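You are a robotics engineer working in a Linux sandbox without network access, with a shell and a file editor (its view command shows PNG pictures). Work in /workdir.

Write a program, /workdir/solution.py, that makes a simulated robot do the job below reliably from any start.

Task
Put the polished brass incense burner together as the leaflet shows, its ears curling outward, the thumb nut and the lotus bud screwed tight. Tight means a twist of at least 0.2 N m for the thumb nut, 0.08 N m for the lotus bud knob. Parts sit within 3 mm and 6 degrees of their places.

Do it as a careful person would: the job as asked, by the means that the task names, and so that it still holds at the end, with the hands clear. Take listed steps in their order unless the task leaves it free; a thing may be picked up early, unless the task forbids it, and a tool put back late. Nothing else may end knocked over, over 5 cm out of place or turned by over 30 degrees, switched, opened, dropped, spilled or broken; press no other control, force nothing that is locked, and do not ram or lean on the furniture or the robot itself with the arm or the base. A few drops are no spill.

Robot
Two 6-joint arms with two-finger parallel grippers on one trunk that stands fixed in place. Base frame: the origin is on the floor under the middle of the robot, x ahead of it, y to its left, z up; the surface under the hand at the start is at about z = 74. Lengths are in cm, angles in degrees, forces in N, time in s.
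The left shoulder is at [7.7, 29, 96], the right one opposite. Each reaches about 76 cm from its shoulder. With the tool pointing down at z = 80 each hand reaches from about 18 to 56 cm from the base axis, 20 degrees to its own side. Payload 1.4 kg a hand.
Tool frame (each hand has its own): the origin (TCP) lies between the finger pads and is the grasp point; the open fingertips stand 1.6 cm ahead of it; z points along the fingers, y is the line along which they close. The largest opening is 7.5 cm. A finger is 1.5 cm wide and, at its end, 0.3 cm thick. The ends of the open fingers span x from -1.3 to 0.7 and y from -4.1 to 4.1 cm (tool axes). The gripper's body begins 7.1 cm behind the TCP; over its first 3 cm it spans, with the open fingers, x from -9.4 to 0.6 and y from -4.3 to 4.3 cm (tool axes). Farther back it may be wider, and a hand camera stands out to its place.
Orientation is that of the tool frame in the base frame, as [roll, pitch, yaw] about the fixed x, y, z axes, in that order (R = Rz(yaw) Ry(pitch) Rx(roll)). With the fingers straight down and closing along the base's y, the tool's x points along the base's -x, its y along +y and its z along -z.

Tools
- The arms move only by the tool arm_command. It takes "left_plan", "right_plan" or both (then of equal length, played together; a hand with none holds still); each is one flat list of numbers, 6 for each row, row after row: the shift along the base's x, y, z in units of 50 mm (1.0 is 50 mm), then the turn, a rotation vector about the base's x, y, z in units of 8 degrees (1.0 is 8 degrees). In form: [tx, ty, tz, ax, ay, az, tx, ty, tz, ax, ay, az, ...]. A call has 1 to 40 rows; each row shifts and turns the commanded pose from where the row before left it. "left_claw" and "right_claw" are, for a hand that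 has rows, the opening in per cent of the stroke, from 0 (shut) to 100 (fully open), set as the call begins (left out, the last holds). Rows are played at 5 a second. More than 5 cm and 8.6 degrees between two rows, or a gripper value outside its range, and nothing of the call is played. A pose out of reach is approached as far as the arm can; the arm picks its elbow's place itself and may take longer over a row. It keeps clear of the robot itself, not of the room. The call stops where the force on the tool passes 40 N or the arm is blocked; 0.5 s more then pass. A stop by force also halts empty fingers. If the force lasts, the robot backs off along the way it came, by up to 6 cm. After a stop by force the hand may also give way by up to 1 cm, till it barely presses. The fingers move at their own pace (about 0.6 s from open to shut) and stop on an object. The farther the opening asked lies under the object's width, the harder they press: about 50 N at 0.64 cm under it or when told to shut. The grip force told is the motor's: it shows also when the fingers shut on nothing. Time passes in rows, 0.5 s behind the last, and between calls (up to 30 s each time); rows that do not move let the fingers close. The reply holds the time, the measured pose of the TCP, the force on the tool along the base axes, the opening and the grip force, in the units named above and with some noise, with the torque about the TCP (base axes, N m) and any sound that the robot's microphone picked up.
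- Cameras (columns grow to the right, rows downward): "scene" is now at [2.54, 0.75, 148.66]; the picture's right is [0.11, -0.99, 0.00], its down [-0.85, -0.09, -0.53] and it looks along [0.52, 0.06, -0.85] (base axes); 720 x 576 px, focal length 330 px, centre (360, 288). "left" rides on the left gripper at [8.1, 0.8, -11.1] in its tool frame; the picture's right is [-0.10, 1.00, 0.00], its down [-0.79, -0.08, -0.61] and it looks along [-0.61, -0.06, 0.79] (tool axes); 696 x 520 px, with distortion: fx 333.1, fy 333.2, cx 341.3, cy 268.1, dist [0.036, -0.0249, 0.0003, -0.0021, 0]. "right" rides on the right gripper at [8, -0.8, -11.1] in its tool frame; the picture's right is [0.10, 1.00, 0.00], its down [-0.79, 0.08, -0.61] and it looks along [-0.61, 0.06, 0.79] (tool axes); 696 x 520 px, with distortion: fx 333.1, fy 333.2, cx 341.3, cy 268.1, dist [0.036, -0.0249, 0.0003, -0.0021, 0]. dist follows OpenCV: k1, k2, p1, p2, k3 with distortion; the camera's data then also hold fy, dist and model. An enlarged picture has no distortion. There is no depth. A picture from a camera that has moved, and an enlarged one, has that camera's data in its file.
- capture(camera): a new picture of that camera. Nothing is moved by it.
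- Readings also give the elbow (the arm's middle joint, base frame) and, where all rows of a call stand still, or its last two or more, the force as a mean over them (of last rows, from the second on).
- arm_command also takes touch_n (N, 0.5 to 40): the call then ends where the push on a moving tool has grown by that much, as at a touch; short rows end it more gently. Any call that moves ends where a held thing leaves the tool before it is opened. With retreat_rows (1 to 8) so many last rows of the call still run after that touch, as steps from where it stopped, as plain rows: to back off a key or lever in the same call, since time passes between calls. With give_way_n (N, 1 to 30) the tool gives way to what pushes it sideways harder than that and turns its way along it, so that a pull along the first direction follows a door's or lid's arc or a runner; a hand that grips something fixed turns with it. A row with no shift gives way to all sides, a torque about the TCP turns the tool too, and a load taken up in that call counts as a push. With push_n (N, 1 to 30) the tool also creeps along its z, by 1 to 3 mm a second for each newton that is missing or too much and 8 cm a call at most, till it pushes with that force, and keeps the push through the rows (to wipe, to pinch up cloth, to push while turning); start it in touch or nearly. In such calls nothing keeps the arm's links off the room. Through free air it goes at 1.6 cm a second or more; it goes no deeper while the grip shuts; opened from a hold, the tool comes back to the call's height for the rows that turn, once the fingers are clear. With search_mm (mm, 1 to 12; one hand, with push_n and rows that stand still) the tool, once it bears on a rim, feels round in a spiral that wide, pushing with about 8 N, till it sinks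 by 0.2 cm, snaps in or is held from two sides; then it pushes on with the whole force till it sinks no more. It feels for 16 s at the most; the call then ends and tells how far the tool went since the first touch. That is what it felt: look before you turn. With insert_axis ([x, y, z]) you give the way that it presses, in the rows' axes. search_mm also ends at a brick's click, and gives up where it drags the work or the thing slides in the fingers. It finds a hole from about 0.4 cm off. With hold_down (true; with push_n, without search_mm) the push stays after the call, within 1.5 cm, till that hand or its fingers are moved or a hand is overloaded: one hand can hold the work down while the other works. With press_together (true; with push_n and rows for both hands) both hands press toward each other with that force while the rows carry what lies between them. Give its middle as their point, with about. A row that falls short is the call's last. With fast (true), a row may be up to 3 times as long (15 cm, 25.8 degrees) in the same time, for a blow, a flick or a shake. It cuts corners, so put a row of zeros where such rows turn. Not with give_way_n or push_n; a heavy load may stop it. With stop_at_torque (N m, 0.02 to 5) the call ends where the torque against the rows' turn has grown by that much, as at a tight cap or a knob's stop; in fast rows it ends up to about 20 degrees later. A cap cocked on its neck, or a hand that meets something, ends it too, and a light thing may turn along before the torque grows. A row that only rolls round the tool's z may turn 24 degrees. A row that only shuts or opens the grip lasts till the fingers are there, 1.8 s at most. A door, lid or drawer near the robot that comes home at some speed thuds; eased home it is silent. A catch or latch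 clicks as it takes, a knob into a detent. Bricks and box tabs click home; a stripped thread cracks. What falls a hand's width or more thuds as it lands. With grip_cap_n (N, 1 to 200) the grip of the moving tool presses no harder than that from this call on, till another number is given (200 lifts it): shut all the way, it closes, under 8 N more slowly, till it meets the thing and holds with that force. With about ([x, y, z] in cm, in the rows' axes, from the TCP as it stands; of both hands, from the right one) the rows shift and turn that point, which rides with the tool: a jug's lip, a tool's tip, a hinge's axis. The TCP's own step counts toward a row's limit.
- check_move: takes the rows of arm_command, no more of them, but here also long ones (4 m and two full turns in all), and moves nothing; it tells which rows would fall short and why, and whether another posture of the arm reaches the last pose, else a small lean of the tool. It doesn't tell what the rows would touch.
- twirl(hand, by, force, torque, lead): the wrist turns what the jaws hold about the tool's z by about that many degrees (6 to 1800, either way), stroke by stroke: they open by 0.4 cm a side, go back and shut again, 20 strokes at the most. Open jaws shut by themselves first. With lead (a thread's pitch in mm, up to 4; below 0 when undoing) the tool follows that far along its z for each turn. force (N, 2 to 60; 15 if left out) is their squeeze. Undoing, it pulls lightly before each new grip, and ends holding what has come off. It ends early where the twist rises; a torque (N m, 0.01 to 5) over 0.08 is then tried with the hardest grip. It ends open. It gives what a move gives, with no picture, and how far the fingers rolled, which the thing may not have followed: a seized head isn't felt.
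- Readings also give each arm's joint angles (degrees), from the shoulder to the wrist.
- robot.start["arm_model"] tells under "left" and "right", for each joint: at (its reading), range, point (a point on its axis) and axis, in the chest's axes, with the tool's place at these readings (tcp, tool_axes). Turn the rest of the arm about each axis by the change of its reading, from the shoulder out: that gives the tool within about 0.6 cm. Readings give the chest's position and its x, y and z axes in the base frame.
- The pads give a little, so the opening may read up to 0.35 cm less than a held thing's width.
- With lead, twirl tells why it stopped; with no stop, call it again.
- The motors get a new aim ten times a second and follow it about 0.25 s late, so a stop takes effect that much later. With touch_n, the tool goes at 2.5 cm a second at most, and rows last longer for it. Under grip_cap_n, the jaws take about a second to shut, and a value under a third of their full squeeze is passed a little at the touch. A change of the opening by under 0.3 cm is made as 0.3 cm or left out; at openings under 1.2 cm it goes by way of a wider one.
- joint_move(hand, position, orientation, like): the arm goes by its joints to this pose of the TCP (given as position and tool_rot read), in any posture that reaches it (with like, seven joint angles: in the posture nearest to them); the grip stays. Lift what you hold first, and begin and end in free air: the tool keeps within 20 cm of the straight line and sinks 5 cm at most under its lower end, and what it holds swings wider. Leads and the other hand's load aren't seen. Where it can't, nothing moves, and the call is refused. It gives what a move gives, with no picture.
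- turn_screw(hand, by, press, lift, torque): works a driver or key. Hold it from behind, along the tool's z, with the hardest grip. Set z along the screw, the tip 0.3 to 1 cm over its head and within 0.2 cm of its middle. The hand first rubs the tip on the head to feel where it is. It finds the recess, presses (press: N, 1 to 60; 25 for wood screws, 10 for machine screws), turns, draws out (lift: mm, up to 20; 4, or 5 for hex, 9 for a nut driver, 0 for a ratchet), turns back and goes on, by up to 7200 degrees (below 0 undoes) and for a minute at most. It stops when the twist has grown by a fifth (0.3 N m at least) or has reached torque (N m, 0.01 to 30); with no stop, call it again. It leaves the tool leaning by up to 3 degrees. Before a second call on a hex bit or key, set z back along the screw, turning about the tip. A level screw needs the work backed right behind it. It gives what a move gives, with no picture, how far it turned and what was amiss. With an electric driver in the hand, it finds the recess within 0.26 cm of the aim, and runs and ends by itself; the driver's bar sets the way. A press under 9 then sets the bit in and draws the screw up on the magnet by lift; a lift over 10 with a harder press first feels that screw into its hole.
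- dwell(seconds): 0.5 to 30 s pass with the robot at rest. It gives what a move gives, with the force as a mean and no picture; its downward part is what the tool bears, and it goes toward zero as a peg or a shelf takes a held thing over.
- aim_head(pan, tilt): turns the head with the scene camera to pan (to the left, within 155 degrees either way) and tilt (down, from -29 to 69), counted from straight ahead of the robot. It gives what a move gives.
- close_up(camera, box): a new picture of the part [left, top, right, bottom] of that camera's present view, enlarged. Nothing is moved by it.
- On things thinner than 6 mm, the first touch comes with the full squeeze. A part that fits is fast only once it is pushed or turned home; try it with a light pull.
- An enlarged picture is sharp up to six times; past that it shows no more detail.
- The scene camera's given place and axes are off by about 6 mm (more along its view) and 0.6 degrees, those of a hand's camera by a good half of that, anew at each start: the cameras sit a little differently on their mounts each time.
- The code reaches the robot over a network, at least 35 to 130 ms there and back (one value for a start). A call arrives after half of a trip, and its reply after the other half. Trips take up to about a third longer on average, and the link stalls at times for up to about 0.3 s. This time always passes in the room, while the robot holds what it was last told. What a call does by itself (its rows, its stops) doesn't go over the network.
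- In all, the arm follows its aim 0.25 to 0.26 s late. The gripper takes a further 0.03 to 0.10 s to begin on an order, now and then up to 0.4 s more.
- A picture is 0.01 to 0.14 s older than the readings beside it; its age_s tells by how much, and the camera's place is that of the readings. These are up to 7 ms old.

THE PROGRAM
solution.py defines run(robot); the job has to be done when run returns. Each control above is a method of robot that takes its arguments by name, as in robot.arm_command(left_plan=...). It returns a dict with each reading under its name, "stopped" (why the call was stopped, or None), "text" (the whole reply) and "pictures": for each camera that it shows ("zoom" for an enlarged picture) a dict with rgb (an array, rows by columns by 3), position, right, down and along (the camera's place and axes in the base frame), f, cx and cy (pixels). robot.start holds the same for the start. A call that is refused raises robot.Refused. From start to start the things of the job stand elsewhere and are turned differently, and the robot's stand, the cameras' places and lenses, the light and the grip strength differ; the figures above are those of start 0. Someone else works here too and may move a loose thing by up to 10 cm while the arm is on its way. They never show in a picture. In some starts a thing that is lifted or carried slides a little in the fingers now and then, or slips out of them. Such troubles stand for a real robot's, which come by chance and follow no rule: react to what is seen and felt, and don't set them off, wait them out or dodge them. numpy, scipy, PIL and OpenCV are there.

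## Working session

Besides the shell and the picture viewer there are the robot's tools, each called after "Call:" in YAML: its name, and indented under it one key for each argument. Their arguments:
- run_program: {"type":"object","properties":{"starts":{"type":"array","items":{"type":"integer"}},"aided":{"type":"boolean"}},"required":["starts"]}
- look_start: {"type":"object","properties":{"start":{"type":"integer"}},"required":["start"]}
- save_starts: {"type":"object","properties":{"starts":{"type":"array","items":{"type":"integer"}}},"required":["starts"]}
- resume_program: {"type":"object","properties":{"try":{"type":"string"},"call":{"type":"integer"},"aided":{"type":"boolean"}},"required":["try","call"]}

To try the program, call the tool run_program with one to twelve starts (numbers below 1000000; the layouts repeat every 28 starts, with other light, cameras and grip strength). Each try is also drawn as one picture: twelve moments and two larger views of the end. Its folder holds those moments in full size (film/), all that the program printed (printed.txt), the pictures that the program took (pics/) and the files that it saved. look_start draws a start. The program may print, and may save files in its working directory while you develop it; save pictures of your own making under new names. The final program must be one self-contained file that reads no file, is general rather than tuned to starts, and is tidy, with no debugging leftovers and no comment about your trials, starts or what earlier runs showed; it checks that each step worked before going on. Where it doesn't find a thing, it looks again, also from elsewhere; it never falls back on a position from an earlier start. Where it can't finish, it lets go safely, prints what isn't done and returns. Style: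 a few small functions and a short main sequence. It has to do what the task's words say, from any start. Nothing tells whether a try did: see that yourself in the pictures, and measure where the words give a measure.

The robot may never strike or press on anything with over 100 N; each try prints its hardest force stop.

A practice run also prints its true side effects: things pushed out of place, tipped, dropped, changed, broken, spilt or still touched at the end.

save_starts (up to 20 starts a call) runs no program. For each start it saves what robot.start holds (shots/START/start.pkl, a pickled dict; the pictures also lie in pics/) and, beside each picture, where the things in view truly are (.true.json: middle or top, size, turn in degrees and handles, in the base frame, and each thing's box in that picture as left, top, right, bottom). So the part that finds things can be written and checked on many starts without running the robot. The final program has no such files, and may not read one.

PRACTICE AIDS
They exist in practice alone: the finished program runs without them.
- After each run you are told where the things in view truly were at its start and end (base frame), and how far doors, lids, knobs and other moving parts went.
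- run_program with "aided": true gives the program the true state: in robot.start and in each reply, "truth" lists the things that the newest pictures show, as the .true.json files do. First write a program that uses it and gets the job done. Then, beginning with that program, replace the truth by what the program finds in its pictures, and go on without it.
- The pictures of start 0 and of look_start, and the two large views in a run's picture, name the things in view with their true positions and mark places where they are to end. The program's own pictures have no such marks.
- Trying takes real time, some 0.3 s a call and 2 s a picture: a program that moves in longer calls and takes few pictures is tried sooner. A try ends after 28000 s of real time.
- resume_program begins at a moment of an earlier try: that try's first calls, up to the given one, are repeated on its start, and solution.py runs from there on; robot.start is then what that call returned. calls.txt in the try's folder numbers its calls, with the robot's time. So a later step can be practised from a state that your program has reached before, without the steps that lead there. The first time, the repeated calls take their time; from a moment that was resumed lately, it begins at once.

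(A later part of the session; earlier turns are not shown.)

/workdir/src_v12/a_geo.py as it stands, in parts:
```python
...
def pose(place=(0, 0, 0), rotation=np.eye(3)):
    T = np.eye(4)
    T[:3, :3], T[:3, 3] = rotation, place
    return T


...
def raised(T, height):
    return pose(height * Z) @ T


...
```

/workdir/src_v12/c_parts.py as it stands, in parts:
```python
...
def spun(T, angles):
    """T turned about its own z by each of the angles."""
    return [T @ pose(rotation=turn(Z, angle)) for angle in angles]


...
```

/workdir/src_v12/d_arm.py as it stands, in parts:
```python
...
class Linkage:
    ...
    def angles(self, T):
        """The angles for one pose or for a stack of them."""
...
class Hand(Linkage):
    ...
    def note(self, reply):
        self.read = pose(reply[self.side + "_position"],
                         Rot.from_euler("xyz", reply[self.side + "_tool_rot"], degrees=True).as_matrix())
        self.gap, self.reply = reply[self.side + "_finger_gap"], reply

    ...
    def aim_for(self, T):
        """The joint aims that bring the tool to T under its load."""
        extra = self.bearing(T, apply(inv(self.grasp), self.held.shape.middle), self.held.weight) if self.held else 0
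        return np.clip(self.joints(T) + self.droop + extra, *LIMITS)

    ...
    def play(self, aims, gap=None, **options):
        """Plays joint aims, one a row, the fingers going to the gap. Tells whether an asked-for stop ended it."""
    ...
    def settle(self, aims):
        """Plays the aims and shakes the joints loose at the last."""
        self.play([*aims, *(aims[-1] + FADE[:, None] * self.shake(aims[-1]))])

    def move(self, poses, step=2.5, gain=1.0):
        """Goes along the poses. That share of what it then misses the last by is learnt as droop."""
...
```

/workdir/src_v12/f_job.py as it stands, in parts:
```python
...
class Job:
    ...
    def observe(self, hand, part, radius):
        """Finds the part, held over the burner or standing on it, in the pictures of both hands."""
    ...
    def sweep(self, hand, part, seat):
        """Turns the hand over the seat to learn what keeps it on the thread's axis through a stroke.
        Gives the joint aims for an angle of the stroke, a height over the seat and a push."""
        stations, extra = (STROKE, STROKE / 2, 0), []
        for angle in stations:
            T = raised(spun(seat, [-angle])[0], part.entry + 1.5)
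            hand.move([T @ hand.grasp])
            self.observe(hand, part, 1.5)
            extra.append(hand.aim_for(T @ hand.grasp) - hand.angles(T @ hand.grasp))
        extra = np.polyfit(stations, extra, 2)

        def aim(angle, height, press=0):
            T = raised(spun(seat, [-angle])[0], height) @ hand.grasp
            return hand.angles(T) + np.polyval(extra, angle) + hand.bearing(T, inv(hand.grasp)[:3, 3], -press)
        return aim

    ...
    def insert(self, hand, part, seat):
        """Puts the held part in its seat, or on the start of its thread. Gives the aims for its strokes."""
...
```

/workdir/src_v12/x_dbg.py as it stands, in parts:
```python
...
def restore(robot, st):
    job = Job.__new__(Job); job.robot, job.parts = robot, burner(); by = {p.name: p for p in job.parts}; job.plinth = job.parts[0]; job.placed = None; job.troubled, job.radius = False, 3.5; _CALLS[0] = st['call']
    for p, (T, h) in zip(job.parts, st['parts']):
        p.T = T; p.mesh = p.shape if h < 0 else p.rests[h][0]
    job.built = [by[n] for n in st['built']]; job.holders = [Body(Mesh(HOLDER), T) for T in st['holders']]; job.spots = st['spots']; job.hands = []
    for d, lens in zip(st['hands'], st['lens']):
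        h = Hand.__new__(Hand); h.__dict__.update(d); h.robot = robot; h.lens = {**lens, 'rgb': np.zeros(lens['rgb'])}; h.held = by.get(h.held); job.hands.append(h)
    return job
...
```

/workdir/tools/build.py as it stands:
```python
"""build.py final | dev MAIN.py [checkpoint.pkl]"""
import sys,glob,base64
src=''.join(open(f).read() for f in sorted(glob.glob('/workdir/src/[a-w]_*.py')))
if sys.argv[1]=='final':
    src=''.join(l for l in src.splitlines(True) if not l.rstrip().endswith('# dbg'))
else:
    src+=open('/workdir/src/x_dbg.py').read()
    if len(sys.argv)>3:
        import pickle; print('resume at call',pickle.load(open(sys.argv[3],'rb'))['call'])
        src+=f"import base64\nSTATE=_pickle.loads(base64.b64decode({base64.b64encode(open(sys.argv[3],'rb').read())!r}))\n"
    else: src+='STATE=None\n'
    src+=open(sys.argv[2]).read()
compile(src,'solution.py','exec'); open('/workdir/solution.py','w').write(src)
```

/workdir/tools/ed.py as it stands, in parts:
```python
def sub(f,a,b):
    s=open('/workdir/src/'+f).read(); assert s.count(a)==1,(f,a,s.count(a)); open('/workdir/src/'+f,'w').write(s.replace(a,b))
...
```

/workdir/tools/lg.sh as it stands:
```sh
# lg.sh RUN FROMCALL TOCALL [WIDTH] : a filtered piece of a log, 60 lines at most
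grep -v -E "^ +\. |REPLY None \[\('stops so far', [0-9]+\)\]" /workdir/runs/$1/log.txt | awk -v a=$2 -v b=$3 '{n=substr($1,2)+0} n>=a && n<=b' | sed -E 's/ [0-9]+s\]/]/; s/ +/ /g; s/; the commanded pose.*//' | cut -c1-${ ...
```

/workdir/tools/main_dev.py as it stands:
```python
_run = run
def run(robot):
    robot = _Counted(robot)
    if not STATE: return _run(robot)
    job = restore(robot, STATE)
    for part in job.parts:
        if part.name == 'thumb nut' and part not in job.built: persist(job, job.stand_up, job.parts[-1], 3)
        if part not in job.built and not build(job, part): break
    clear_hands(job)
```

```bash
cd /workdir; cat > solution.py <<'E'
import numpy as np
def show(robot, tag, r):
    t = robot.capture(camera='left')['truth']
    print(tag, r['right_position'], r['right_tool_rot'], r['right_ft_force'], r['right_torque'], [(x['name'][:14], x['centre'], x['yaw']) for x in t if 'bowl' in x['name'] or 'nut' in x['name']])
def run(robot):
    show(robot, 'start', robot.start)
    r = robot.dwell(seconds=3); show(robot, 'dwell', r)
E
```

```text
(no output)
```

Call:
resume_program:
  try: "051_start75"
  call: 148
  aided: true

```text
start 75: the program ran to its end; ended at 446 s after 3 calls; force stops 0; side effects: burner nut is still touched; picture: runs/053_start75/film.png
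truly, at the start (base frame, cm): brass plinth middle [50.3, 7.6, 79.0], turned -91.0 degrees; burner stem middle [43.8, 30.6, 76.8], turned -91.0 degrees; burner bowl middle [58.7, 42.6, 78.1], turned 69.0 degrees; burner ear middle [57.2, -10.1, 78.3], turned 90.0 degrees; burner ear middle [57.2, -19.9, 78.3], turned -90.0 degrees; pierced burner lid middle [47.0, -11.0, 77.6], turned -90.0 degrees; thumb nut middle [47.2, -19.8, 76.3], turned -43.0 degrees; lotus bud knob middle [41.9, -19.8, 76.1], turned -86.0 degrees; long red lacquer board middle [51.0, 33.5, 74.4], turned -91.0 degrees; square red lacquer board middle [51.0, -15.0, 75.3], turned -90.0 degrees
truly, at the end (base frame, cm): brass plinth middle [27.2, -7.1, 79.0], turned -64.0 degrees; burner stem middle [27.2, -7.1, 78.2], turned 115.0 degrees; burner bowl middle [27.2, -7.1, 83.5], turned -69.0 degrees; burner ear middle [57.2, -10.1, 78.3], turned 90.0 degrees; burner ear middle [57.2, -19.9, 78.3], turned -90.0 degrees; pierced burner lid middle [47.0, -11.0, 77.6], turned -90.0 degrees; thumb nut middle [27.0, -7.2, 87.0], turned -121.0 degrees; lotus bud knob middle [25.2, 10.1, 76.0], turned 73.0 degrees; square red lacquer board middle [51.0, -15.0, 75.3], turned -90.0 degrees; long red lacquer board middle [51.0, 33.4, 74.4], turned -91.0 degrees
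start [27.31, -7.49, 89.18] [-177.9, -3.9, 134.4] [-1.0, 0.1, -1.2] [-0.03, 0.04, -0.02] [('burner bowl', [27.2, -7.1, 83.5], -69.0), ('thumb nut', [27.0, -7.2, 87.0], -121.0)]
dwell [27.32, -7.48, 89.19] [-178.0, -3.9, 134.4] [-0.4, -0.2, -1.0] [-0.02, 0.0, 0.0] [('burner bowl', [27.2, -7.1, 83.5], -69.0), ('thumb nut', [27.0, -7.2, 87.0], -121.0)]
```

```bash
cd /workdir; cat > solution.py <<'E'
import numpy as np
def show(robot, tag, r):
    t = robot.capture(camera='left')['truth']
    print(tag, r['right_position'], r['right_ft_force'], r['right_torque'], [(x['centre'], x['yaw']) for x in t if 'bowl' in x['name'] or 'nut' in x['name']])
def run(robot):
    show(robot, 'start', robot.start)
    r = robot.arm_command(right_plan=[0.06,0.03,-0.1,0,0,0]*2); show(robot, 'down', r)
    for k in range(4):
        r = robot.arm_command(right_plan=[0,0,0,0,0,-7.5/8]*6); show(robot, k, r)
    r = robot.arm_command(right_plan=[0,0,0,0,0,7.5/8]*24); show(robot, 'back', r)
    r = robot.arm_command(right_plan=[0,0,0,0,0,-7.5/8]*24); show(robot, 'forth', r)
    r = robot.arm_command(right_plan=[0,0,-0.1,0,0,0]); show(robot, 'down', r)
    r = robot.arm_command(right_plan=[0,0,0,0,0,7.5/8]*24); show(robot, 'back', r)
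    r = robot.arm_command(right_plan=[0,0,0,0,0,-7.5/8]*24); show(robot, 'forth', r)
E
```

```text
(no output)
```

Call:
resume_program:
  try: "051_start75"
  call: 147
  aided: true

```text
start 75: the program ran to its end; ended at 458 s after 21 calls; force stops 0; side effects: burner nut is still touched; picture: runs/054_start75/film.png
truly, at the start (base frame, cm): brass plinth middle [50.3, 7.6, 79.0], turned -91.0 degrees; burner stem middle [43.8, 30.6, 76.8], turned -91.0 degrees; burner bowl middle [58.7, 42.6, 78.1], turned 69.0 degrees; burner ear middle [57.2, -10.1, 78.3], turned 90.0 degrees; burner ear middle [57.2, -19.9, 78.3], turned -90.0 degrees; pierced burner lid middle [47.0, -11.0, 77.6], turned -90.0 degrees; thumb nut middle [47.2, -19.8, 76.3], turned -43.0 degrees; lotus bud knob middle [41.9, -19.8, 76.1], turned -86.0 degrees; long red lacquer board middle [51.0, 33.5, 74.4], turned -91.0 degrees; square red lacquer board middle [51.0, -15.0, 75.3], turned -90.0 degrees
truly, at the end (base frame, cm): brass plinth middle [27.2, -7.1, 79.0], turned -64.0 degrees; burner stem middle [27.2, -7.1, 78.2], turned 115.0 degrees; burner bowl middle [27.2, -7.1, 83.5], turned -64.0 degrees; burner ear middle [57.2, -10.1, 78.3], turned 90.0 degrees; burner ear middle [57.2, -19.9, 78.3], turned -90.0 degrees; pierced burner lid middle [47.0, -11.0, 77.6], turned -90.0 degrees; thumb nut middle [26.9, -7.2, 86.6], turned -111.0 degrees; lotus bud knob middle [25.2, 10.1, 76.0], turned 73.0 degrees; square red lacquer board middle [51.0, -15.0, 75.3], turned -90.0 degrees; long red lacquer board middle [51.0, 33.4, 74.4], turned -91.0 degrees
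start [26.72, -7.88, 90.43] [-0.7, 0.2, -0.9] [-0.04, 0.05, -0.05] [([27.2, -7.1, 83.5], -64.0), ([26.7, -7.4, 88.4], 69.0)]
down [27.0, -7.61, 89.82] [-1.2, -0.7, 0.3] [-0.08, 0.02, -0.06] [([27.2, -7.1, 83.5], -64.0), ([26.9, -7.1, 87.8], 69.0)]
0 [27.41, -7.52, 89.58] [-0.2, 1.4, -0.3] [-0.08, 0.03, 0.05] [([27.2, -7.1, 83.5], -64.0), ([27.4, -7.0, 87.5], 24.0)]
1 [27.26, -7.74, 89.56] [-4.0, -3.5, -0.8] [0.0, -0.08, 0.06] [([27.2, -7.1, 83.5], -64.0), ([27.3, -7.4, 87.4], -20.0)]
2 [27.33, -7.51, 89.29] [4.5, 3.9, -1.7] [0.02, 0.03, 0.08] [([27.2, -7.1, 83.5], -64.0), ([27.2, -7.2, 87.0], -65.0)]
3 [27.15, -7.39, 89.26] [1.0, 2.1, -0.4] [0.01, 0.13, 0.06] [([27.2, -7.1, 83.5], -64.0), ([26.9, -7.1, 87.1], -110.0)]
back [27.26, -7.54, 89.24] [1.9, 2.8, -0.8] [-0.03, 0.05, -0.06] [([27.2, -7.1, 83.5], -64.0), ([27.3, -7.1, 87.1], 68.0)]
forth [27.09, -7.48, 89.31] [1.1, 1.5, -1.6] [0.0, 0.06, 0.06] [([27.2, -7.1, 83.5], -64.0), ([26.9, -7.2, 87.1], -111.0)]
down [27.14, -7.43, 89.05] [1.4, 1.5, -0.1] [0.02, 0.1, 0.04] [([27.2, -7.1, 83.5], -64.0), ([26.9, -7.1, 86.9], -111.0)]
back [27.25, -7.59, 88.7] [2.8, 2.7, 0.2] [-0.02, 0.04, -0.06] [([27.2, -7.1, 83.5], -64.0), ([27.3, -7.2, 86.6], 68.0)]
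forth [27.1, -7.51, 88.77] [1.6, 2.4, -1.1] [0.0, 0.07, 0.04] [([27.2, -7.1, 83.5], -64.0), ([26.9, -7.2, 86.6], -111.0)]
```

```bash
cd /workdir; cat > v/main_x.py <<'E'
def show(robot, tag, h):
    t = robot.capture(camera='left')['truth']; r = h.reply
    print(tag, r['right_position'], r['right_tool_rot'], r['right_ft_force'], [(x['centre'], x['yaw']) for x in t if 'bowl' in x['name'] or 'nut' in x['name']])
def run(robot):
    job = restore(robot, STATE); h = job.hands[1]
    h.note(robot.start); h.aim = q0 = h.angles(h.read); show(robot, 'start', h)
    q1 = h.angles(pose([27.31, -7.49, 89.18], Rot.from_euler('xyz', [-177.9, -3.9, 134.4], degrees=True).as_matrix()))
    print(np.degrees(q0), np.degrees(q1))
    for a, b in ((0, .5), (.5, .9), (.9, 1)):
        h.play([q0 + (q1 - q0) * t for t in np.linspace(a, b, int(30 * (b - a)) + 1)[1:]]); show(robot, b, h)
    h.settle([q1]); show(robot, 'shake', h)
    h.settle([q1]); show(robot, 'shake', h)
    h.settle([q1 + (q0 - q1) * t for t in np.linspace(0, 1, 30)]); show(robot, 'back', h)
    h.settle([q0 + (q1 - q0) * t for t in np.linspace(0, 1, 30)]); show(robot, 'forth', h)
E
python3 tools/build.py dev v/main_x.py runs/051_start75/ck_bowl.pkl
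```

```text
resume at call 114
```

Call:
resume_program:
  try: "051_start75"
  call: 147
  aided: true

```text
start 75: the program ran to its end; ended at 459 s after 15 calls; force stops 0; side effects: burner nut is still touched; picture: runs/055_start75/film.png
truly, at the start (base frame, cm): brass plinth middle [50.3, 7.6, 79.0], turned -91.0 degrees; burner stem middle [43.8, 30.6, 76.8], turned -91.0 degrees; burner bowl middle [58.7, 42.6, 78.1], turned 69.0 degrees; burner ear middle [57.2, -10.1, 78.3], turned 90.0 degrees; burner ear middle [57.2, -19.9, 78.3], turned -90.0 degrees; pierced burner lid middle [47.0, -11.0, 77.6], turned -90.0 degrees; thumb nut middle [47.2, -19.8, 76.3], turned -43.0 degrees; lotus bud knob middle [41.9, -19.8, 76.1], turned -86.0 degrees; long red lacquer board middle [51.0, 33.5, 74.4], turned -91.0 degrees; square red lacquer board middle [51.0, -15.0, 75.3], turned -90.0 degrees
truly, at the end (base frame, cm): brass plinth middle [27.2, -7.1, 79.0], turned -64.0 degrees; burner stem middle [27.2, -7.1, 78.2], turned 115.0 degrees; burner bowl middle [27.2, -7.2, 83.5], turned -66.0 degrees; burner ear middle [57.2, -10.1, 78.3], turned 90.0 degrees; burner ear middle [57.2, -19.9, 78.3], turned -90.0 degrees; pierced burner lid middle [47.0, -11.0, 77.6], turned -90.0 degrees; thumb nut middle [27.2, -7.3, 86.9], turned -121.0 degrees; lotus bud knob middle [25.2, 10.1, 76.0], turned 73.0 degrees; square red lacquer board middle [51.0, -15.0, 75.3], turned -90.0 degrees; long red lacquer board middle [51.0, 33.4, 74.4], turned -91.0 degrees
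start [26.72, -7.88, 90.43] [177.1, -0.2, -36.1] [-0.7, 0.2, -0.9] [([27.2, -7.1, 83.5], -64.0), ([26.7, -7.4, 88.4], 68.0)]
[ 55.29  11.42  95.77  75.72   0.13 -88.61] [36.56 14.39 95.79 72.43 -3.57 82.01]
0.5 [24.26, -11.26, 90.46] [179.5, -2.8, -130.0] [-1.9, -2.1, 5.5] [([27.2, -7.2, 83.5], -66.0), ([24.3, -11.1, 88.3], -25.0)]
0.9 [25.67, -8.07, 89.52] [-177.7, -4.1, 153.9] [0.3, 1.7, 0.3] [([27.2, -7.2, 83.5], -68.0), ([25.4, -7.9, 87.3], -101.0)]
1 [27.33, -7.48, 89.42] [-177.1, -3.6, 135.1] [-4.1, -2.2, 0.3] [([27.2, -7.2, 83.5], -68.0), ([27.0, -7.3, 87.2], -120.0)]
shake [27.31, -7.42, 89.19] [-176.9, -4.1, 134.4] [-1.6, -1.1, -2.0] [([27.2, -7.2, 83.5], -68.0), ([27.1, -7.2, 87.0], -121.0)]
shake [27.37, -7.47, 89.09] [-177.1, -4.1, 134.5] [0.4, 0.7, -0.9] [([27.2, -7.2, 83.5], -68.0), ([27.1, -7.3, 86.9], -121.0)]
back [26.85, -7.79, 90.39] [177.4, -0.3, -36.2] [0.0, 0.3, -0.9] [([27.2, -7.2, 83.5], -66.0), ([26.9, -7.2, 88.3], 68.0)]
forth [27.43, -7.48, 89.14] [-177.1, -4.1, 134.4] [0.7, 0.3, -0.8] [([27.2, -7.2, 83.5], -66.0), ([27.2, -7.3, 86.9], -121.0)]
```

```bash
cd /workdir; python3 - <<'E'
import sys; sys.path.insert(0,'tools')
from ed import *
f='src/f_job.py'
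sub(f,'''        for angle in stations:
            T = raised(spun(seat, [-angle])[0], part.entry + 1.5)
            hand.move([T @ hand.grasp])
            self.observe(hand, part, 1.5)
            extra.append(hand.aim_for(T @ hand.grasp) - hand.angles(T @ hand.grasp))
''','''        for start, end in zip((0, *stations), stations):
            way = spun(raised(seat, part.entry + 1.5), -np.linspace(start, end, 13)[1:])
            hand.move([T @ hand.grasp for T in way])
            self.observe(hand, part, 1.5)
            extra.append(hand.aim_for(way[-1] @ hand.grasp) - hand.angles(way[-1] @ hand.grasp))
''')
E
grep -n "def sweep" -A16 src/f_job.py; grep -n "def raised" -A3 src/*.py; grep -n -E "TROUBLE" runs/051_start72/log.txt | cut -c1-150; sh tools/lg.sh 051_start72 236 290 170
```

```text
423:    def sweep(self, hand, part, seat):
424-        """Turns the hand over the seat to learn what keeps it on the thread's axis through a stroke.
425-        Gives the joint aims for an angle of the stroke, a height over the seat and a push."""
426-        stations, extra = (STROKE, STROKE / 2, 0), []
427-        for angle in stations:
428-            T = raised(spun(seat, [-angle])[0], part.entry + 1.5)
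429-            hand.move([T @ hand.grasp])
430-            self.observe(hand, part, 1.5)
431-            extra.append(hand.aim_for(T @ hand.grasp) - hand.angles(T @ hand.grasp))
432-        extra = np.polyfit(stations, extra, 2)
433-
434-        def aim(angle, height, press=0):
435-            T = raised(spun(seat, [-angle])[0], height) @ hand.grasp
436-            return hand.angles(T) + np.polyval(extra, angle) + hand.bearing(T, inv(hand.grasp)[:3, 3], -press)
437-        return aim
438-
439-    def stroke(self, hand, part, aim, height, degrees, twist):
src/a_geo.py:50:def raised(T, height):
src/a_geo.py-51-    return pose(height * Z) @ T
src/a_geo.py-52-
src/a_geo.py-53-
218:[235 767s] TROUBLE the thumb nut is not in the fingers
[245] burner [-0.34 -0.02 -0.07 -0.25 0.25 -2.06]
[245] survey 55 [('thumb ', [27.0, -9.0, 84.0, 1.0]), ('first ', [57.0, -9.0, 78.0, 1.0]), ('second', [57.0, 0.0, 78.0, 1.0]), ('lid', [43.0, -0.0, 78.0, 1.0]), ('lotus '
[251] observe [0.88 0.81] [0.82 0.86] jump [-0.26 0.21 -0.06 -0.25 0.23 -1.87] slid 
[254] observe [0.84 0.8 ] [0.82 0.84] jump [-0.16 -0.39 0.25 0.12 -0.06 0.07] slid 
[257] observe [0.83 0.79] [0.85 0.8 ] jump [ 0.14 0.14 -0.18 0. 0.18 -0.49] slid 
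[260] observe [0.86 0.78] [0.85 0.81] jump [-0.13 0.18 0. -0.08 -0.28 0.48] slid 
[264] REPLY stopped in row 15 (right hand): the torque grew by the amount asked
[264] stroke 0.15 106 [-0.2, -0.2, 0.8] [-0.15, -0.03, -0.02] 2.63 
[271] REPLY stopped in row 3 (right hand): the torque grew by the amount asked
[271] stroke 0.12 19 [-0.9, 0.7, 0.8] [0.35, -0.38, -0.08] 2.63 
[278] REPLY stopped in row 3 (right hand): the torque grew by the amount asked
[278] stroke 0.12 4 [-0.4, 3.0, 3.0] [0.32, -0.49, -0.14] 2.65 
[284] observe [0.86 0.81] [0.86 0.84] jump [-0.02 0.04 -0.04 0.12 -0.08 -0.1 ] slid 
[284] confirm [ 0.05 -0.06 0.15 -1.22 0.39 0.09] 
[284] CHECKPOINT thumb_nut call 284
[284] plan first ear 0.96 right 0 use 0 [ 5 68 38 54 -50 18] [ 0 19 100 73 -48 -24] [ 30. -15. 83.] [0. 0. 1.]
[288] look first ear 0.81 jump [-0.07 -0.68 0.39 1.14 -0.66 1.43] part [57.24 -8.9 77.89] [ 0.01 -0.06 1. ] -0.009 
[288] plan first ear 0.96 right 0 use 0 [ 6 67 40 51 -48 21] [ 1 18 101 70 -47 -19] [ 30. -15. 83.] [0. 0. 1.]
[290] look first ear 0.8 jump [-0.1 0.01 0.02 -0.13 0.04 -0.12] part [57.24 -8.9 77.89] [ 0.01 -0.06 1. ] -0.009 Traceback (most recent call last):
  File "<stdin>", line 4, in <module>
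  File "/workdir/tools/ed.py", line 2, in sub
    s=open('/workdir/src/'+f).read(); assert s.count(a)==1,(f,a,s.count(a)); open('/workdir/src/'+f,'w').write(s.replace(a,b))
      ~~~~^^^^^^^^^^^^^^^^^^^
FileNotFoundError: [Errno 2] No such file or directory: '/workdir/src/src/f_job.py'
```

```bash
cd /workdir; python3 - <<'E'
import sys; sys.path.insert(0,'tools')
from ed import *
f='f_job.py'
sub(f,'''        for angle in stations:
            T = raised(spun(seat, [-angle])[0], part.entry + 1.5)
            hand.move([T @ hand.grasp])
            self.observe(hand, part, 1.5)
            extra.append(hand.aim_for(T @ hand.grasp) - hand.angles(T @ hand.grasp))
''','''        for start, end in zip((0, *stations), stations):
            way = spun(raised(seat, part.entry + 1.5), -np.linspace(start, end, 13)[1:])
            hand.move([T @ hand.grasp for T in way])
            self.observe(hand, part, 1.5)
            extra.append(hand.aim_for(way[-1] @ hand.grasp) - hand.angles(way[-1] @ hand.grasp))
''')
E
sh tools/lg.sh 051_start72 150 245 170
```

```text
[151] sink 1.04 [-0.02 -0.02 0.97 0.06 0.02 -0.19] 2.63
[152] sink 0.37 [ 0.04 0.03 0.57 -0.05 -0.15 0.51] 2.63
[154] observe [0.86 0.74] [0.84 0.79] jump [-0.03 0. 0.03 0.13 -0.02 0.23] slid [ 0.08 0.01 -0.09 -0.37 0.34 0.35]
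[154] seated [ 0.06 -0.01 0.69 -0.41 -0.23 0.39] 
[157] stroke 0.69 190 [3.9, 1.8, 2.3] [0.31, 0.03, 0.08] 2.63 
[164] stroke 0.63 190 [4.4, 2.5, 3.4] [-0.05, 0.04, 0.09] 2.65 
[171] stroke 0.58 190 [4.3, 3.4, 3.8] [-0.01, 0.2, 0.05] 2.63 
[178] stroke 0.53 190 [1.3, 0.8, 3.9] [0.34, -0.17, 0.05] 2.65 
[185] stroke 0.47 190 [4.5, 3.9, 2.8] [0.12, -0.1, 0.07] 2.65 
[192] stroke 0.42 190 [3.3, 0.5, 3.2] [0.38, -0.03, 0.06] 2.65 
[199] stroke 0.37 190 [3.1, 0.5, 5.6] [0.47, -0.27, 0.06] 2.65 
[204] observe [0.84 0.76] [0.86 0.78] jump [ 0.07 -0.09 -0.03 -0. -0.03 -0.66] slid 
[204] height [ 0.06 -0.06 0.33 -1.39 -0.13 -0.08]
[208] stroke 0.33 190 [1.8, -0.8, 4.6] [0.29, -0.11, 0.07] 2.63 
[215] stroke 0.28 190 [0.8, -0.7, 2.1] [0.63, -0.38, 0.09] 2.65 
[222] stroke 0.23 190 [3.9, 1.5, 5.3] [-0.01, 0.19, 0.09] 2.65 
[229] stroke 0.18 190 [-1.1, -1.5, 2.1] [0.37, -0.12, 0.13] 2.63 
[235] no grip 0.0 36.8 [0.6, 0.3, 5.4]
[235] TROUBLE the thumb nut is not in the fingers
[245] burner [-0.34 -0.02 -0.07 -0.25 0.25 -2.06]
[245] survey 55 [('thumb ', [27.0, -9.0, 84.0, 1.0]), ('first ', [57.0, -9.0, 78.0, 1.0]), ('second', [57.0, 0.0, 78.0, 1.0]), ('lid', [43.0, -0.0, 78.0, 1.0]), ('lotus '
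```

```bash
cd /workdir; sed -n 205,222p runs/051_start72/log.txt | cut -c1-250; sed -n 222,240p runs/051_start72/calls.txt | tr '\n' ';'; grep -c "no grip" runs/05[01]_start*/log.txt | grep -v ':0'; grep -B3 "no grip" runs/0{4[6-9],5[01]}_start*/log.txt | grep -A1 -E "stroke" | cut -c1-170 | head -20
```

```text
[185 613s]    stroke 0.47 190 [4.5, 3.9, 2.8] [0.12, -0.1, 0.07] 2.65 
[192 631s]    stroke 0.42 190 [3.3, 0.5, 3.2] [0.38, -0.03, 0.06] 2.65 
[199 647s]    stroke 0.37 190 [3.1, 0.5, 5.6] [0.47, -0.27, 0.06] 2.65 
      .    guesses [0.75] [158.]
      .    guesses [0.83] [264.]
      .    guesses [0.67 0.67 0.03 0.04 0.04 0.05 0.09 0.06 0.06 0.22 0.2  0.29 0.67 0.23 0.23 0.23 0.1  0.11 0.07 0.09 0.1  0.1  0.11] [ 132.  132. -199. -187. -182. -172. -148. -157. -154.  -84.  -90.  -49.  132.  -80.  -86.  -87. -158. -159. -185.
[204 657s] observe [0.84 0.76] [0.86 0.78] jump [ 0.07 -0.09 -0.03 -0.   -0.03 -0.66] slid 
[204 657s]    height [ 0.06 -0.06  0.33 -1.39 -0.13 -0.08]
[208 675s]    stroke 0.33 190 [1.8, -0.8, 4.6] [0.29, -0.11, 0.07] 2.63 
[215 703s]    stroke 0.28 190 [0.8, -0.7, 2.1] [0.63, -0.38, 0.09] 2.65 
[222 729s]    stroke 0.23 190 [3.9, 1.5, 5.3] [-0.01, 0.19, 0.09] 2.65 
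[229 752s]    stroke 0.18 190 [-1.1, -1.5, 2.1] [0.37, -0.12, 0.13] 2.63 
[235 767s] no grip 0.0 36.8 [0.6, 0.3, 5.4]
[235 767s] TROUBLE the thumb nut is not in the fingers
      . travel left [26. 44. 98.] [34.  8. 82. 91. -1.  7.] [2.5, 2.5, 2.5, 2.5, 2.5, 2.5]
      . travel right [ 26. -44.  98.] [-36.   4.  85.  91.   0.  -4.] [2.2, 2.2, 2.2, 2.2, 2.2, 2.2]
      . find [0.87 0.5 ]
[245 791s] burner [-0.34 -0.02 -0.07 -0.25  0.25 -2.06]
222 643.2 s arm_command;223 644.3 s arm_command;224 646.1 s arm_command;225 649.2 s arm_command;226 652.7 s arm_command;227 654.3 s arm_command;228 655.5 s arm_command;229 661.7 s arm_command;230 662.7 s arm_command;231 664.6 s arm_command;232 667.7 s arm_command;233 671.1 s arm_command;234 672.8 s arm_command;235 674.4 s dwell;236 676.6 s arm_command;237 680.5 s arm_command;238 687.7 s arm_command;239 696.4 s arm_command;240 697.5 s aim_head;runs/051_start72/log.txt:1
runs/048_start30/log.txt-[153 728s]    stroke 0.54 190 [3.5, 3.4, 1.2] [0.03, 0.0, 0.08] 2.62 
runs/048_start30/log.txt-[160 748s]    stroke 0.48 190 [1.3, 1.6, 3.2] [0.01, 0.0, 0.07] 2.65 
runs/048_start30/log.txt:[166 758s] no grip 0.0 41.7 [-1.7, -1.1, -0.2]
--
runs/049_start63/log.txt-[247 750s]    stroke 0.21 190 [4.4, 3.7, 3.5] [-0.06, 0.3, 0.11] 2.64 
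runs/049_start63/log.txt-[254 779s]    stroke 0.16 190 [-1.8, -2.5, 3.2] [0.42, -0.18, 0.11] 2.64 
runs/049_start63/log.txt-[261 810s]    stroke 0.11 190 [3.7, 1.6, 4.6] [0.31, 0.06, 0.11] 2.62 
runs/049_start63/log.txt:[267 827s] no grip 0.0 39.7 [0.0, 0.4, 3.5]
--
runs/049_start63/log.txt-[296 905s]    stroke 0.06 113 [0.7, 1.6, 1.0] [-0.3, -0.1, -0.08] 2.62 
runs/049_start63/log.txt:[302 915s] no grip 0.0 42.3 [-2.8, -1.0, 6.5]
--
runs/051_start72/log.txt-[215 703s]    stroke 0.28 190 [0.8, -0.7, 2.1] [0.63, -0.38, 0.09] 2.65 
runs/051_start72/log.txt-[222 729s]    stroke 0.23 190 [3.9, 1.5, 5.3] [-0.01, 0.19, 0.09] 2.65 
runs/051_start72/log.txt-[229 752s]    stroke 0.18 190 [-1.1, -1.5, 2.1] [0.37, -0.12, 0.13] 2.63 
runs/051_start72/log.txt:[235 767s] no grip 0.0 36.8 [0.6, 0.3, 5.4]
```

```bash
cd /workdir; cp -r src src_v13; python3 tools/build.py dev tools/main_dev.py
```

```text
(no output)
```

Call:
run_program:
  starts: [84,86,87,89,90,92,94,95,96,97]

```text
start 84: the program ran to its end; ended at 1409 s after 487 calls; force stops 0; side effects: none; picture: runs/056_start84/film.png
truly, at the start (base frame, cm): brass plinth middle [52.0, 9.6, 79.0], turned -109.0 degrees; burner stem middle [35.3, 36.2, 76.4], turned -44.0 degrees; burner bowl middle [54.5, 43.6, 78.1], turned -156.0 degrees; burner ear middle [57.2, -10.1, 78.3], turned 90.0 degrees; burner ear middle [57.2, -19.9, 78.3], turned -90.0 degrees; pierced burner lid middle [42.3, -10.9, 77.6], turned -60.0 degrees; thumb nut middle [50.5, -22.5, 76.3], turned -90.0 degrees; lotus bud knob middle [59.1, -32.1, 75.4], turned 91.0 degrees; long red lacquer board middle [49.3, 33.6, 74.4], turned -86.0 degrees; square red lacquer board middle [51.0, -15.0, 75.3], turned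 -90.0 degrees
truly, at the end (base frame, cm): brass plinth middle [28.4, -9.6, 79.0], turned -60.0 degrees; burner stem middle [28.4, -9.6, 78.2], turned -61.0 degrees; burner bowl middle [28.4, -9.7, 83.5], turned 119.0 degrees; burner ear middle [24.4, -2.5, 86.6], turned 119.0 degrees; burner ear middle [32.4, -16.8, 86.6], turned -61.0 degrees; pierced burner lid middle [28.3, -9.6, 88.9], turned -177.0 degrees; thumb nut middle [28.4, -9.6, 84.1], turned 71.0 degrees; lotus bud knob middle [28.3, -9.6, 92.9], turned 118.0 degrees; long red lacquer board middle [49.3, 33.6, 74.4], turned -86.0 degrees; square red lacquer board middle [51.0, -14.9, 75.3], turned -90.0 degrees
The incense burner is put together.

start 86: the program ran to its end; ended at 1642 s after 563 calls; force stops 0; side effects: none; picture: runs/056_start86/film.png
truly, at the start (base frame, cm): brass plinth middle [52.8, 5.9, 79.0], turned -101.0 degrees; burner stem middle [37.3, 29.4, 76.4], turned 116.0 degrees; burner bowl middle [55.1, 31.6, 78.1], turned -93.0 degrees; burner ear middle [57.2, -10.1, 78.3], turned 90.0 degrees; burner ear middle [57.2, -19.9, 78.3], turned -90.0 degrees; pierced burner lid middle [47.0, -11.0, 77.6], turned -90.0 degrees; thumb nut middle [46.5, -32.4, 75.5], turned -25.0 degrees; lotus bud knob middle [44.6, -20.4, 76.1], turned 137.0 degrees; long red lacquer board middle [51.1, 31.8, 74.4], turned -93.0 degrees; square red lacquer board middle [51.0, -15.0, 75.3], turned -90.0 degrees
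truly, at the end (base frame, cm): brass plinth middle [28.5, -9.4, 79.0], turned -62.0 degrees; burner stem middle [28.6, -9.4, 78.2], turned 118.0 degrees; burner bowl middle [28.5, -9.4, 83.5], turned -63.0 degrees; burner ear middle [24.8, -2.2, 86.6], turned 117.0 degrees; burner ear middle [32.3, -16.7, 86.6], turned -63.0 degrees; pierced burner lid middle [28.5, -9.4, 88.9], turned 179.0 degrees; thumb nut middle [28.5, -9.4, 84.1], turned -36.0 degrees; lotus bud knob middle [28.5, -9.4, 92.9], turned -66.0 degrees; long red lacquer board middle [51.1, 31.8, 74.4], turned -93.0 degrees; square red lacquer board middle [50.9, -14.8, 75.3], turned -89.0 degrees
Trying again: the stem is not where it was.
Trying again: the bowl is not where it was.
The incense burner is put together.

start 87: the program ran to its end; ended at 1514 s after 533 calls; force stops 0; side effects: none; picture: runs/056_start87/film.png
truly, at the start (base frame, cm): brass plinth middle [50.9, 17.2, 79.0], turned -81.0 degrees; burner stem middle [45.6, 47.6, 76.8], turned 18.0 degrees; burner bowl middle [57.5, 41.8, 78.1], turned -88.0 degrees; burner ear middle [57.2, -0.1, 78.3], turned 90.0 degrees; burner ear middle [57.2, -9.9, 78.3], turned -90.0 degrees; pierced burner lid middle [47.0, -1.0, 77.6], turned -90.0 degrees; thumb nut middle [50.1, -14.4, 76.3], turned 37.0 degrees; lotus bud knob middle [42.4, -10.4, 76.1], turned 44.0 degrees; square red lacquer board middle [51.0, -5.0, 75.3], turned -90.0 degrees; long red lacquer board middle [53.5, 41.6, 74.4], turned -88.0 degrees
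truly, at the end (base frame, cm): brass plinth middle [27.7, -9.0, 79.0], turned -65.0 degrees; burner stem middle [27.7, -9.0, 78.2], turned -66.0 degrees; burner bowl middle [27.7, -9.1, 83.5], turned 115.0 degrees; burner ear middle [24.3, -1.7, 86.6], turned 115.0 degrees; burner ear middle [31.2, -16.5, 86.6], turned -65.0 degrees; pierced burner lid middle [27.8, -9.1, 88.9], turned 172.0 degrees; thumb nut middle [27.7, -9.0, 84.1], turned -138.0 degrees; lotus bud knob middle [27.8, -9.1, 92.9], turned -97.0 degrees; long red lacquer board middle [53.5, 41.6, 74.4], turned -88.0 degrees
Trying again: the bowl is not where it was.
The incense burner is put together.

start 89: the program ran to its end; ended at 1686 s after 598 calls; force stops 0; side effects: none; picture: runs/056_start89/film.png
truly, at the start (base frame, cm): brass plinth middle [52.0, 7.9, 79.0], turned -77.0 degrees; burner stem middle [36.8, 36.2, 76.0], turned 172.0 degrees; burner bowl middle [56.2, 30.2, 78.1], turned -93.0 degrees; burner ear middle [57.3, -10.7, 78.3], turned 87.0 degrees; burner ear middle [56.8, -20.6, 78.3], turned -93.0 degrees; pierced burner lid middle [42.6, -9.1, 77.6], turned -126.0 degrees; thumb nut middle [52.9, -20.1, 76.3], turned 123.0 degrees; lotus bud knob middle [45.0, -20.5, 76.1], turned 33.0 degrees; long red lacquer board middle [52.2, 30.5, 74.4], turned -93.0 degrees; square red lacquer board middle [50.8, -15.3, 75.3], turned -93.0 degrees
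truly, at the end (base frame, cm): brass plinth middle [28.1, -7.7, 79.0], turned -64.0 degrees; burner stem middle [28.0, -7.7, 78.2], turned 116.0 degrees; burner bowl middle [28.1, -7.7, 83.5], turned -65.0 degrees; burner ear middle [24.7, -0.3, 86.6], turned 115.0 degrees; burner ear middle [31.5, -15.1, 86.6], turned -65.0 degrees; pierced burner lid middle [28.0, -7.7, 88.9], turned 166.0 degrees; thumb nut middle [28.1, -7.7, 84.1], turned -123.0 degrees; lotus bud knob middle [28.0, -7.7, 92.9], turned -176.0 degrees; long red lacquer board middle [52.2, 30.5, 74.4], turned -93.0 degrees
Trying again: the left arm was stopped in row 14 (left hand): the held thing left the tool; the commanded pose is now the measured one.
Trying again: the left arm was stopped in row 24 (left hand): the held thing left the tool; the commanded pose is now the measured one.
Trying again: the right arm was stopped in row 11 (right hand): the held thing left the tool; the commanded pose is now the measured one.
Trying again: the right arm was stopped in row 9 (right hand): the held thing left the tool; the commanded pose is now the measured one.
The incense burner is put together.

start 90: the program ran to its end; ended at 2144 s after 707 calls; force stops 0; side effects: none; picture: runs/056_start90/film.png
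truly, at the start (base frame, cm): brass plinth middle [51.2, 2.9, 79.0], turned -80.0 degrees; burner stem middle [42.1, 22.7, 76.8], turned -162.0 degrees; burner bowl middle [61.4, 28.6, 78.1], turned 1.0 degrees; burner ear middle [57.2, -20.1, 78.3], turned 90.0 degrees; burner ear middle [57.2, -29.9, 78.3], turned -90.0 degrees; pierced burner lid middle [43.0, -22.7, 77.6], turned -87.0 degrees; thumb nut middle [50.5, -32.5, 76.3], turned -90.0 degrees; lotus bud knob middle [46.0, -35.0, 76.1], turned 168.0 degrees; square red lacquer board middle [51.0, -25.0, 75.3], turned -90.0 degrees; long red lacquer board middle [52.2, 23.7, 74.4], turned -88.0 degrees
truly, at the end (base frame, cm): brass plinth middle [28.6, -7.6, 79.0], turned -63.0 degrees; burner stem middle [28.6, -7.6, 78.2], turned 116.0 degrees; burner bowl middle [28.6, -7.6, 83.5], turned -64.0 degrees; burner ear middle [25.0, -0.3, 86.6], turned 116.0 degrees; burner ear middle [32.2, -15.0, 86.6], turned -64.0 degrees; pierced burner lid middle [28.5, -7.7, 88.9], turned 159.0 degrees; thumb nut middle [28.6, -7.6, 84.1], turned 11.0 degrees; lotus bud knob middle [28.5, -7.7, 92.9], turned -125.0 degrees; square red lacquer board middle [51.0, -25.0, 75.3], turned -90.0 degrees; long red lacquer board middle [52.2, 23.7, 74.4], turned -88.0 degrees
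Trying again: the left arm was stopped in row 23 (left hand): the arm was blocked; the commanded pose is now the measured one.
Trying again: the second ear is not seen where it should be.
Trying again: the right arm was stopped in row 11 (right hand): the held thing left the tool; the commanded pose is now the measured one.
Trying again: the hand doesn't come to rest over the second ear.
The incense burner is put together.

start 92: the program ran to its end; ended at 1526 s after 530 calls; force stops 0; side effects: none; picture: runs/056_start92/film.png
truly, at the start (base frame, cm): brass plinth middle [52.5, 2.8, 79.0], turned -111.0 degrees; burner stem middle [40.5, 32.6, 76.8], turned -5.0 degrees; burner bowl middle [54.2, 34.3, 78.1], turned 9.0 degrees; burner ear middle [57.4, -14.7, 78.3], turned 92.0 degrees; burner ear middle [57.7, -24.6, 78.3], turned -88.0 degrees; pierced burner lid middle [41.7, -14.7, 77.6], turned 151.0 degrees; thumb nut middle [45.5, -28.3, 76.3], turned -33.0 degrees; lotus bud knob middle [51.7, -20.7, 76.2], turned 86.0 degrees; long red lacquer board middle [49.3, 26.7, 74.4], turned -81.0 degrees; square red lacquer board middle [51.3, -19.8, 75.3], turned -88.0 degrees; incense burner leaflet middle [74.6, 1.0, 87.3], turned -91.0 degrees
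truly, at the end (base frame, cm): brass plinth middle [28.1, -8.4, 79.0], turned -62.0 degrees; burner stem middle [28.0, -8.4, 78.2], turned -62.0 degrees; burner bowl middle [28.1, -8.4, 83.5], turned -62.0 degrees; burner ear middle [24.2, -1.2, 86.6], turned 118.0 degrees; burner ear middle [32.0, -15.6, 86.6], turned -62.0 degrees; pierced burner lid middle [28.0, -8.3, 88.9], turned 57.0 degrees; thumb nut middle [28.1, -8.4, 84.1], turned 3.0 degrees; lotus bud knob middle [28.0, -8.3, 92.9], turned 164.0 degrees; long red lacquer board middle [49.3, 26.7, 74.4], turned -81.0 degrees; square red lacquer board middle [51.3, -19.8, 75.3], turned -88.0 degrees
Trying again: the thumb nut is not where it was.
The incense burner is put together.

start 94: the program ran to its end; ended at 1749 s after 618 calls; force stops 0; side effects: none; picture: runs/056_start94/film.png
truly, at the start (base frame, cm): brass plinth middle [53.6, 13.4, 79.0], turned -94.0 degrees; burner stem middle [41.0, 37.1, 76.8], turned 158.0 degrees; burner bowl middle [56.5, 36.3, 78.1], turned -96.0 degrees; burner ear middle [57.2, -5.1, 78.3], turned 90.0 degrees; burner ear middle [57.2, -14.9, 78.3], turned -90.0 degrees; pierced burner lid middle [40.3, -5.7, 77.6], turned 174.0 degrees; thumb nut middle [52.4, -20.0, 76.3], turned -96.0 degrees; lotus bud knob middle [44.9, -20.4, 76.1], turned 176.0 degrees; long red lacquer board middle [49.9, 37.3, 74.4], turned -90.0 degrees; square red lacquer board middle [51.0, -10.0, 75.3], turned -90.0 degrees
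truly, at the end (base frame, cm): brass plinth middle [27.9, -8.2, 79.0], turned -64.0 degrees; burner stem middle [27.9, -8.2, 78.2], turned 115.0 degrees; burner bowl middle [27.9, -8.2, 83.5], turned -63.0 degrees; burner ear middle [24.2, -1.0, 86.6], turned 117.0 degrees; burner ear middle [31.7, -15.5, 86.6], turned -63.0 degrees; pierced burner lid middle [28.0, -8.2, 88.9], turned 134.0 degrees; thumb nut middle [27.9, -8.2, 84.1], turned 124.0 degrees; lotus bud knob middle [28.0, -8.2, 92.9], turned 14.0 degrees; long red lacquer board middle [49.9, 37.3, 74.4], turned -90.0 degrees
Trying again: the left arm was stopped in row 34 (left hand): the arm was blocked; the commanded pose is now the measured one.
Trying again: the right arm was stopped in row 7 (right hand): the held thing left the tool; the commanded pose is now the measured one.
Trying again: the left arm was stopped in row 9 (left hand): the held thing left the tool; the commanded pose is now the measured one.
Trying again: the thumb nut is not where it was.
Trying again: the lotus bud is not where it was.
The incense burner is put together.

start 95: the program ran to its end; ended at 1506 s after 522 calls; force stops 0; side effects: none; picture: runs/056_start95/film.png
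truly, at the start (base frame, cm): brass plinth middle [53.9, 2.4, 79.0], turned -82.0 degrees; burner stem middle [41.5, 33.7, 76.8], turned -73.0 degrees; burner bowl middle [55.8, 31.0, 78.1], turned -85.0 degrees; burner ear middle [57.2, -15.1, 78.3], turned 90.0 degrees; burner ear middle [57.2, -24.9, 78.3], turned -90.0 degrees; pierced burner lid middle [47.0, -16.0, 77.6], turned -90.0 degrees; thumb nut middle [51.9, -29.8, 76.3], turned -55.0 degrees; lotus bud knob middle [44.1, -24.2, 76.1], turned -13.0 degrees; long red lacquer board middle [51.2, 28.8, 74.4], turned -98.0 degrees; square red lacquer board middle [51.0, -20.0, 75.3], turned -90.0 degrees
truly, at the end (base frame, cm): brass plinth middle [27.3, -8.0, 79.0], turned -63.0 degrees; burner stem middle [27.3, -7.9, 78.2], turned -63.0 degrees; burner bowl middle [27.3, -8.0, 83.5], turned 115.0 degrees; burner ear middle [23.8, -0.6, 86.6], turned 115.0 degrees; burner ear middle [30.8, -15.4, 86.6], turned -65.0 degrees; pierced burner lid middle [27.2, -8.1, 88.9], turned 180.0 degrees; lotus bud knob middle [27.2, -8.1, 92.9], turned 91.0 degrees; long red lacquer board middle [51.2, 28.8, 74.4], turned -98.0 degrees; square red lacquer board middle [51.0, -20.0, 75.3], turned -90.0 degrees
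Trying again: the left arm was stopped in row 16 (left hand): the arm was blocked; the commanded pose is now the measured one.
Trying again: the lotus bud is not where it was.
Trying again: the lotus bud can't be reached.
Trying again: the lotus bud can't be reached.
The incense burner is put together.

start 96: the program ran to its end; ended at 1547 s after 538 calls; force stops 0; side effects: none; picture: runs/056_start96/film.png
truly, at the start (base frame, cm): brass plinth middle [51.3, 17.4, 79.0], turned -89.0 degrees; burner stem middle [38.6, 38.7, 76.5], turned -109.0 degrees; burner bowl middle [55.4, 40.8, 78.1], turned -85.0 degrees; burner ear middle [57.3, -4.7, 78.3], turned 88.0 degrees; burner ear middle [57.0, -14.5, 78.3], turned -92.0 degrees; pierced burner lid middle [48.6, -4.1, 77.6], turned -109.0 degrees; thumb nut middle [49.8, -13.6, 76.3], turned -163.0 degrees; lotus bud knob middle [42.0, -16.5, 76.1], turned -1.0 degrees; long red lacquer board middle [52.0, 37.5, 74.4], turned -90.0 degrees; square red lacquer board middle [51.0, -9.4, 75.3], turned -92.0 degrees
truly, at the end (base frame, cm): brass plinth middle [28.9, -7.6, 79.0], turned -64.0 degrees; burner stem middle [28.9, -7.6, 78.2], turned 116.0 degrees; burner bowl middle [28.8, -7.6, 83.5], turned -64.0 degrees; burner ear middle [25.1, -0.2, 86.6], turned 116.0 degrees; burner ear middle [32.5, -14.9, 86.6], turned -64.0 degrees; pierced burner lid middle [28.8, -7.5, 88.9], turned -177.0 degrees; thumb nut middle [28.9, -7.6, 84.1], turned 31.0 degrees; lotus bud knob middle [28.8, -7.5, 92.9], turned 109.0 degrees; long red lacquer board middle [52.0, 37.5, 74.4], turned -90.0 degrees
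Trying again: the thumb nut is not in the fingers.
The incense burner is put together.

start 97: the program ran to its end; ended at 1395 s after 489 calls; force stops 0; side effects: none; picture: runs/056_start97/film.png
truly, at the start (base frame, cm): brass plinth middle [53.3, 14.8, 79.0], turned -67.0 degrees; burner stem middle [35.0, 37.1, 76.0], turned -56.0 degrees; burner bowl middle [55.0, 44.7, 78.1], turned 29.0 degrees; burner ear middle [57.2, -5.1, 78.3], turned 90.0 degrees; burner ear middle [57.2, -14.9, 78.3], turned -90.0 degrees; pierced burner lid middle [49.2, -4.9, 77.6], turned -157.0 degrees; thumb nut middle [51.6, -16.4, 76.3], turned -138.0 degrees; lotus bud knob middle [44.2, -17.5, 76.8], turned -90.0 degrees; long red lacquer board middle [52.5, 39.0, 74.4], turned -91.0 degrees; square red lacquer board middle [51.0, -10.0, 75.3], turned -90.0 degrees; incense burner leaflet middle [77.5, 19.0, 87.3], turned -89.0 degrees
truly, at the end (base frame, cm): brass plinth middle [27.8, -9.5, 79.0], turned -65.0 degrees; burner stem middle [27.8, -9.5, 78.2], turned -65.0 degrees; burner bowl middle [27.7, -9.5, 83.5], turned -65.0 degrees; burner ear middle [24.3, -2.0, 86.6], turned 115.0 degrees; burner ear middle [31.1, -16.9, 86.6], turned -65.0 degrees; pierced burner lid middle [27.7, -9.6, 88.9], turned 149.0 degrees; thumb nut middle [27.8, -9.5, 84.1], turned -147.0 degrees; lotus bud knob middle [27.7, -9.6, 92.9], turned -26.0 degrees; long red lacquer board middle [52.5, 39.1, 74.4], turned -91.0 degrees
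Trying again: the right arm was stopped in row 8 (right hand): the held thing left the tool; the commanded pose is now the measured one.
The incense burner is put together.
```

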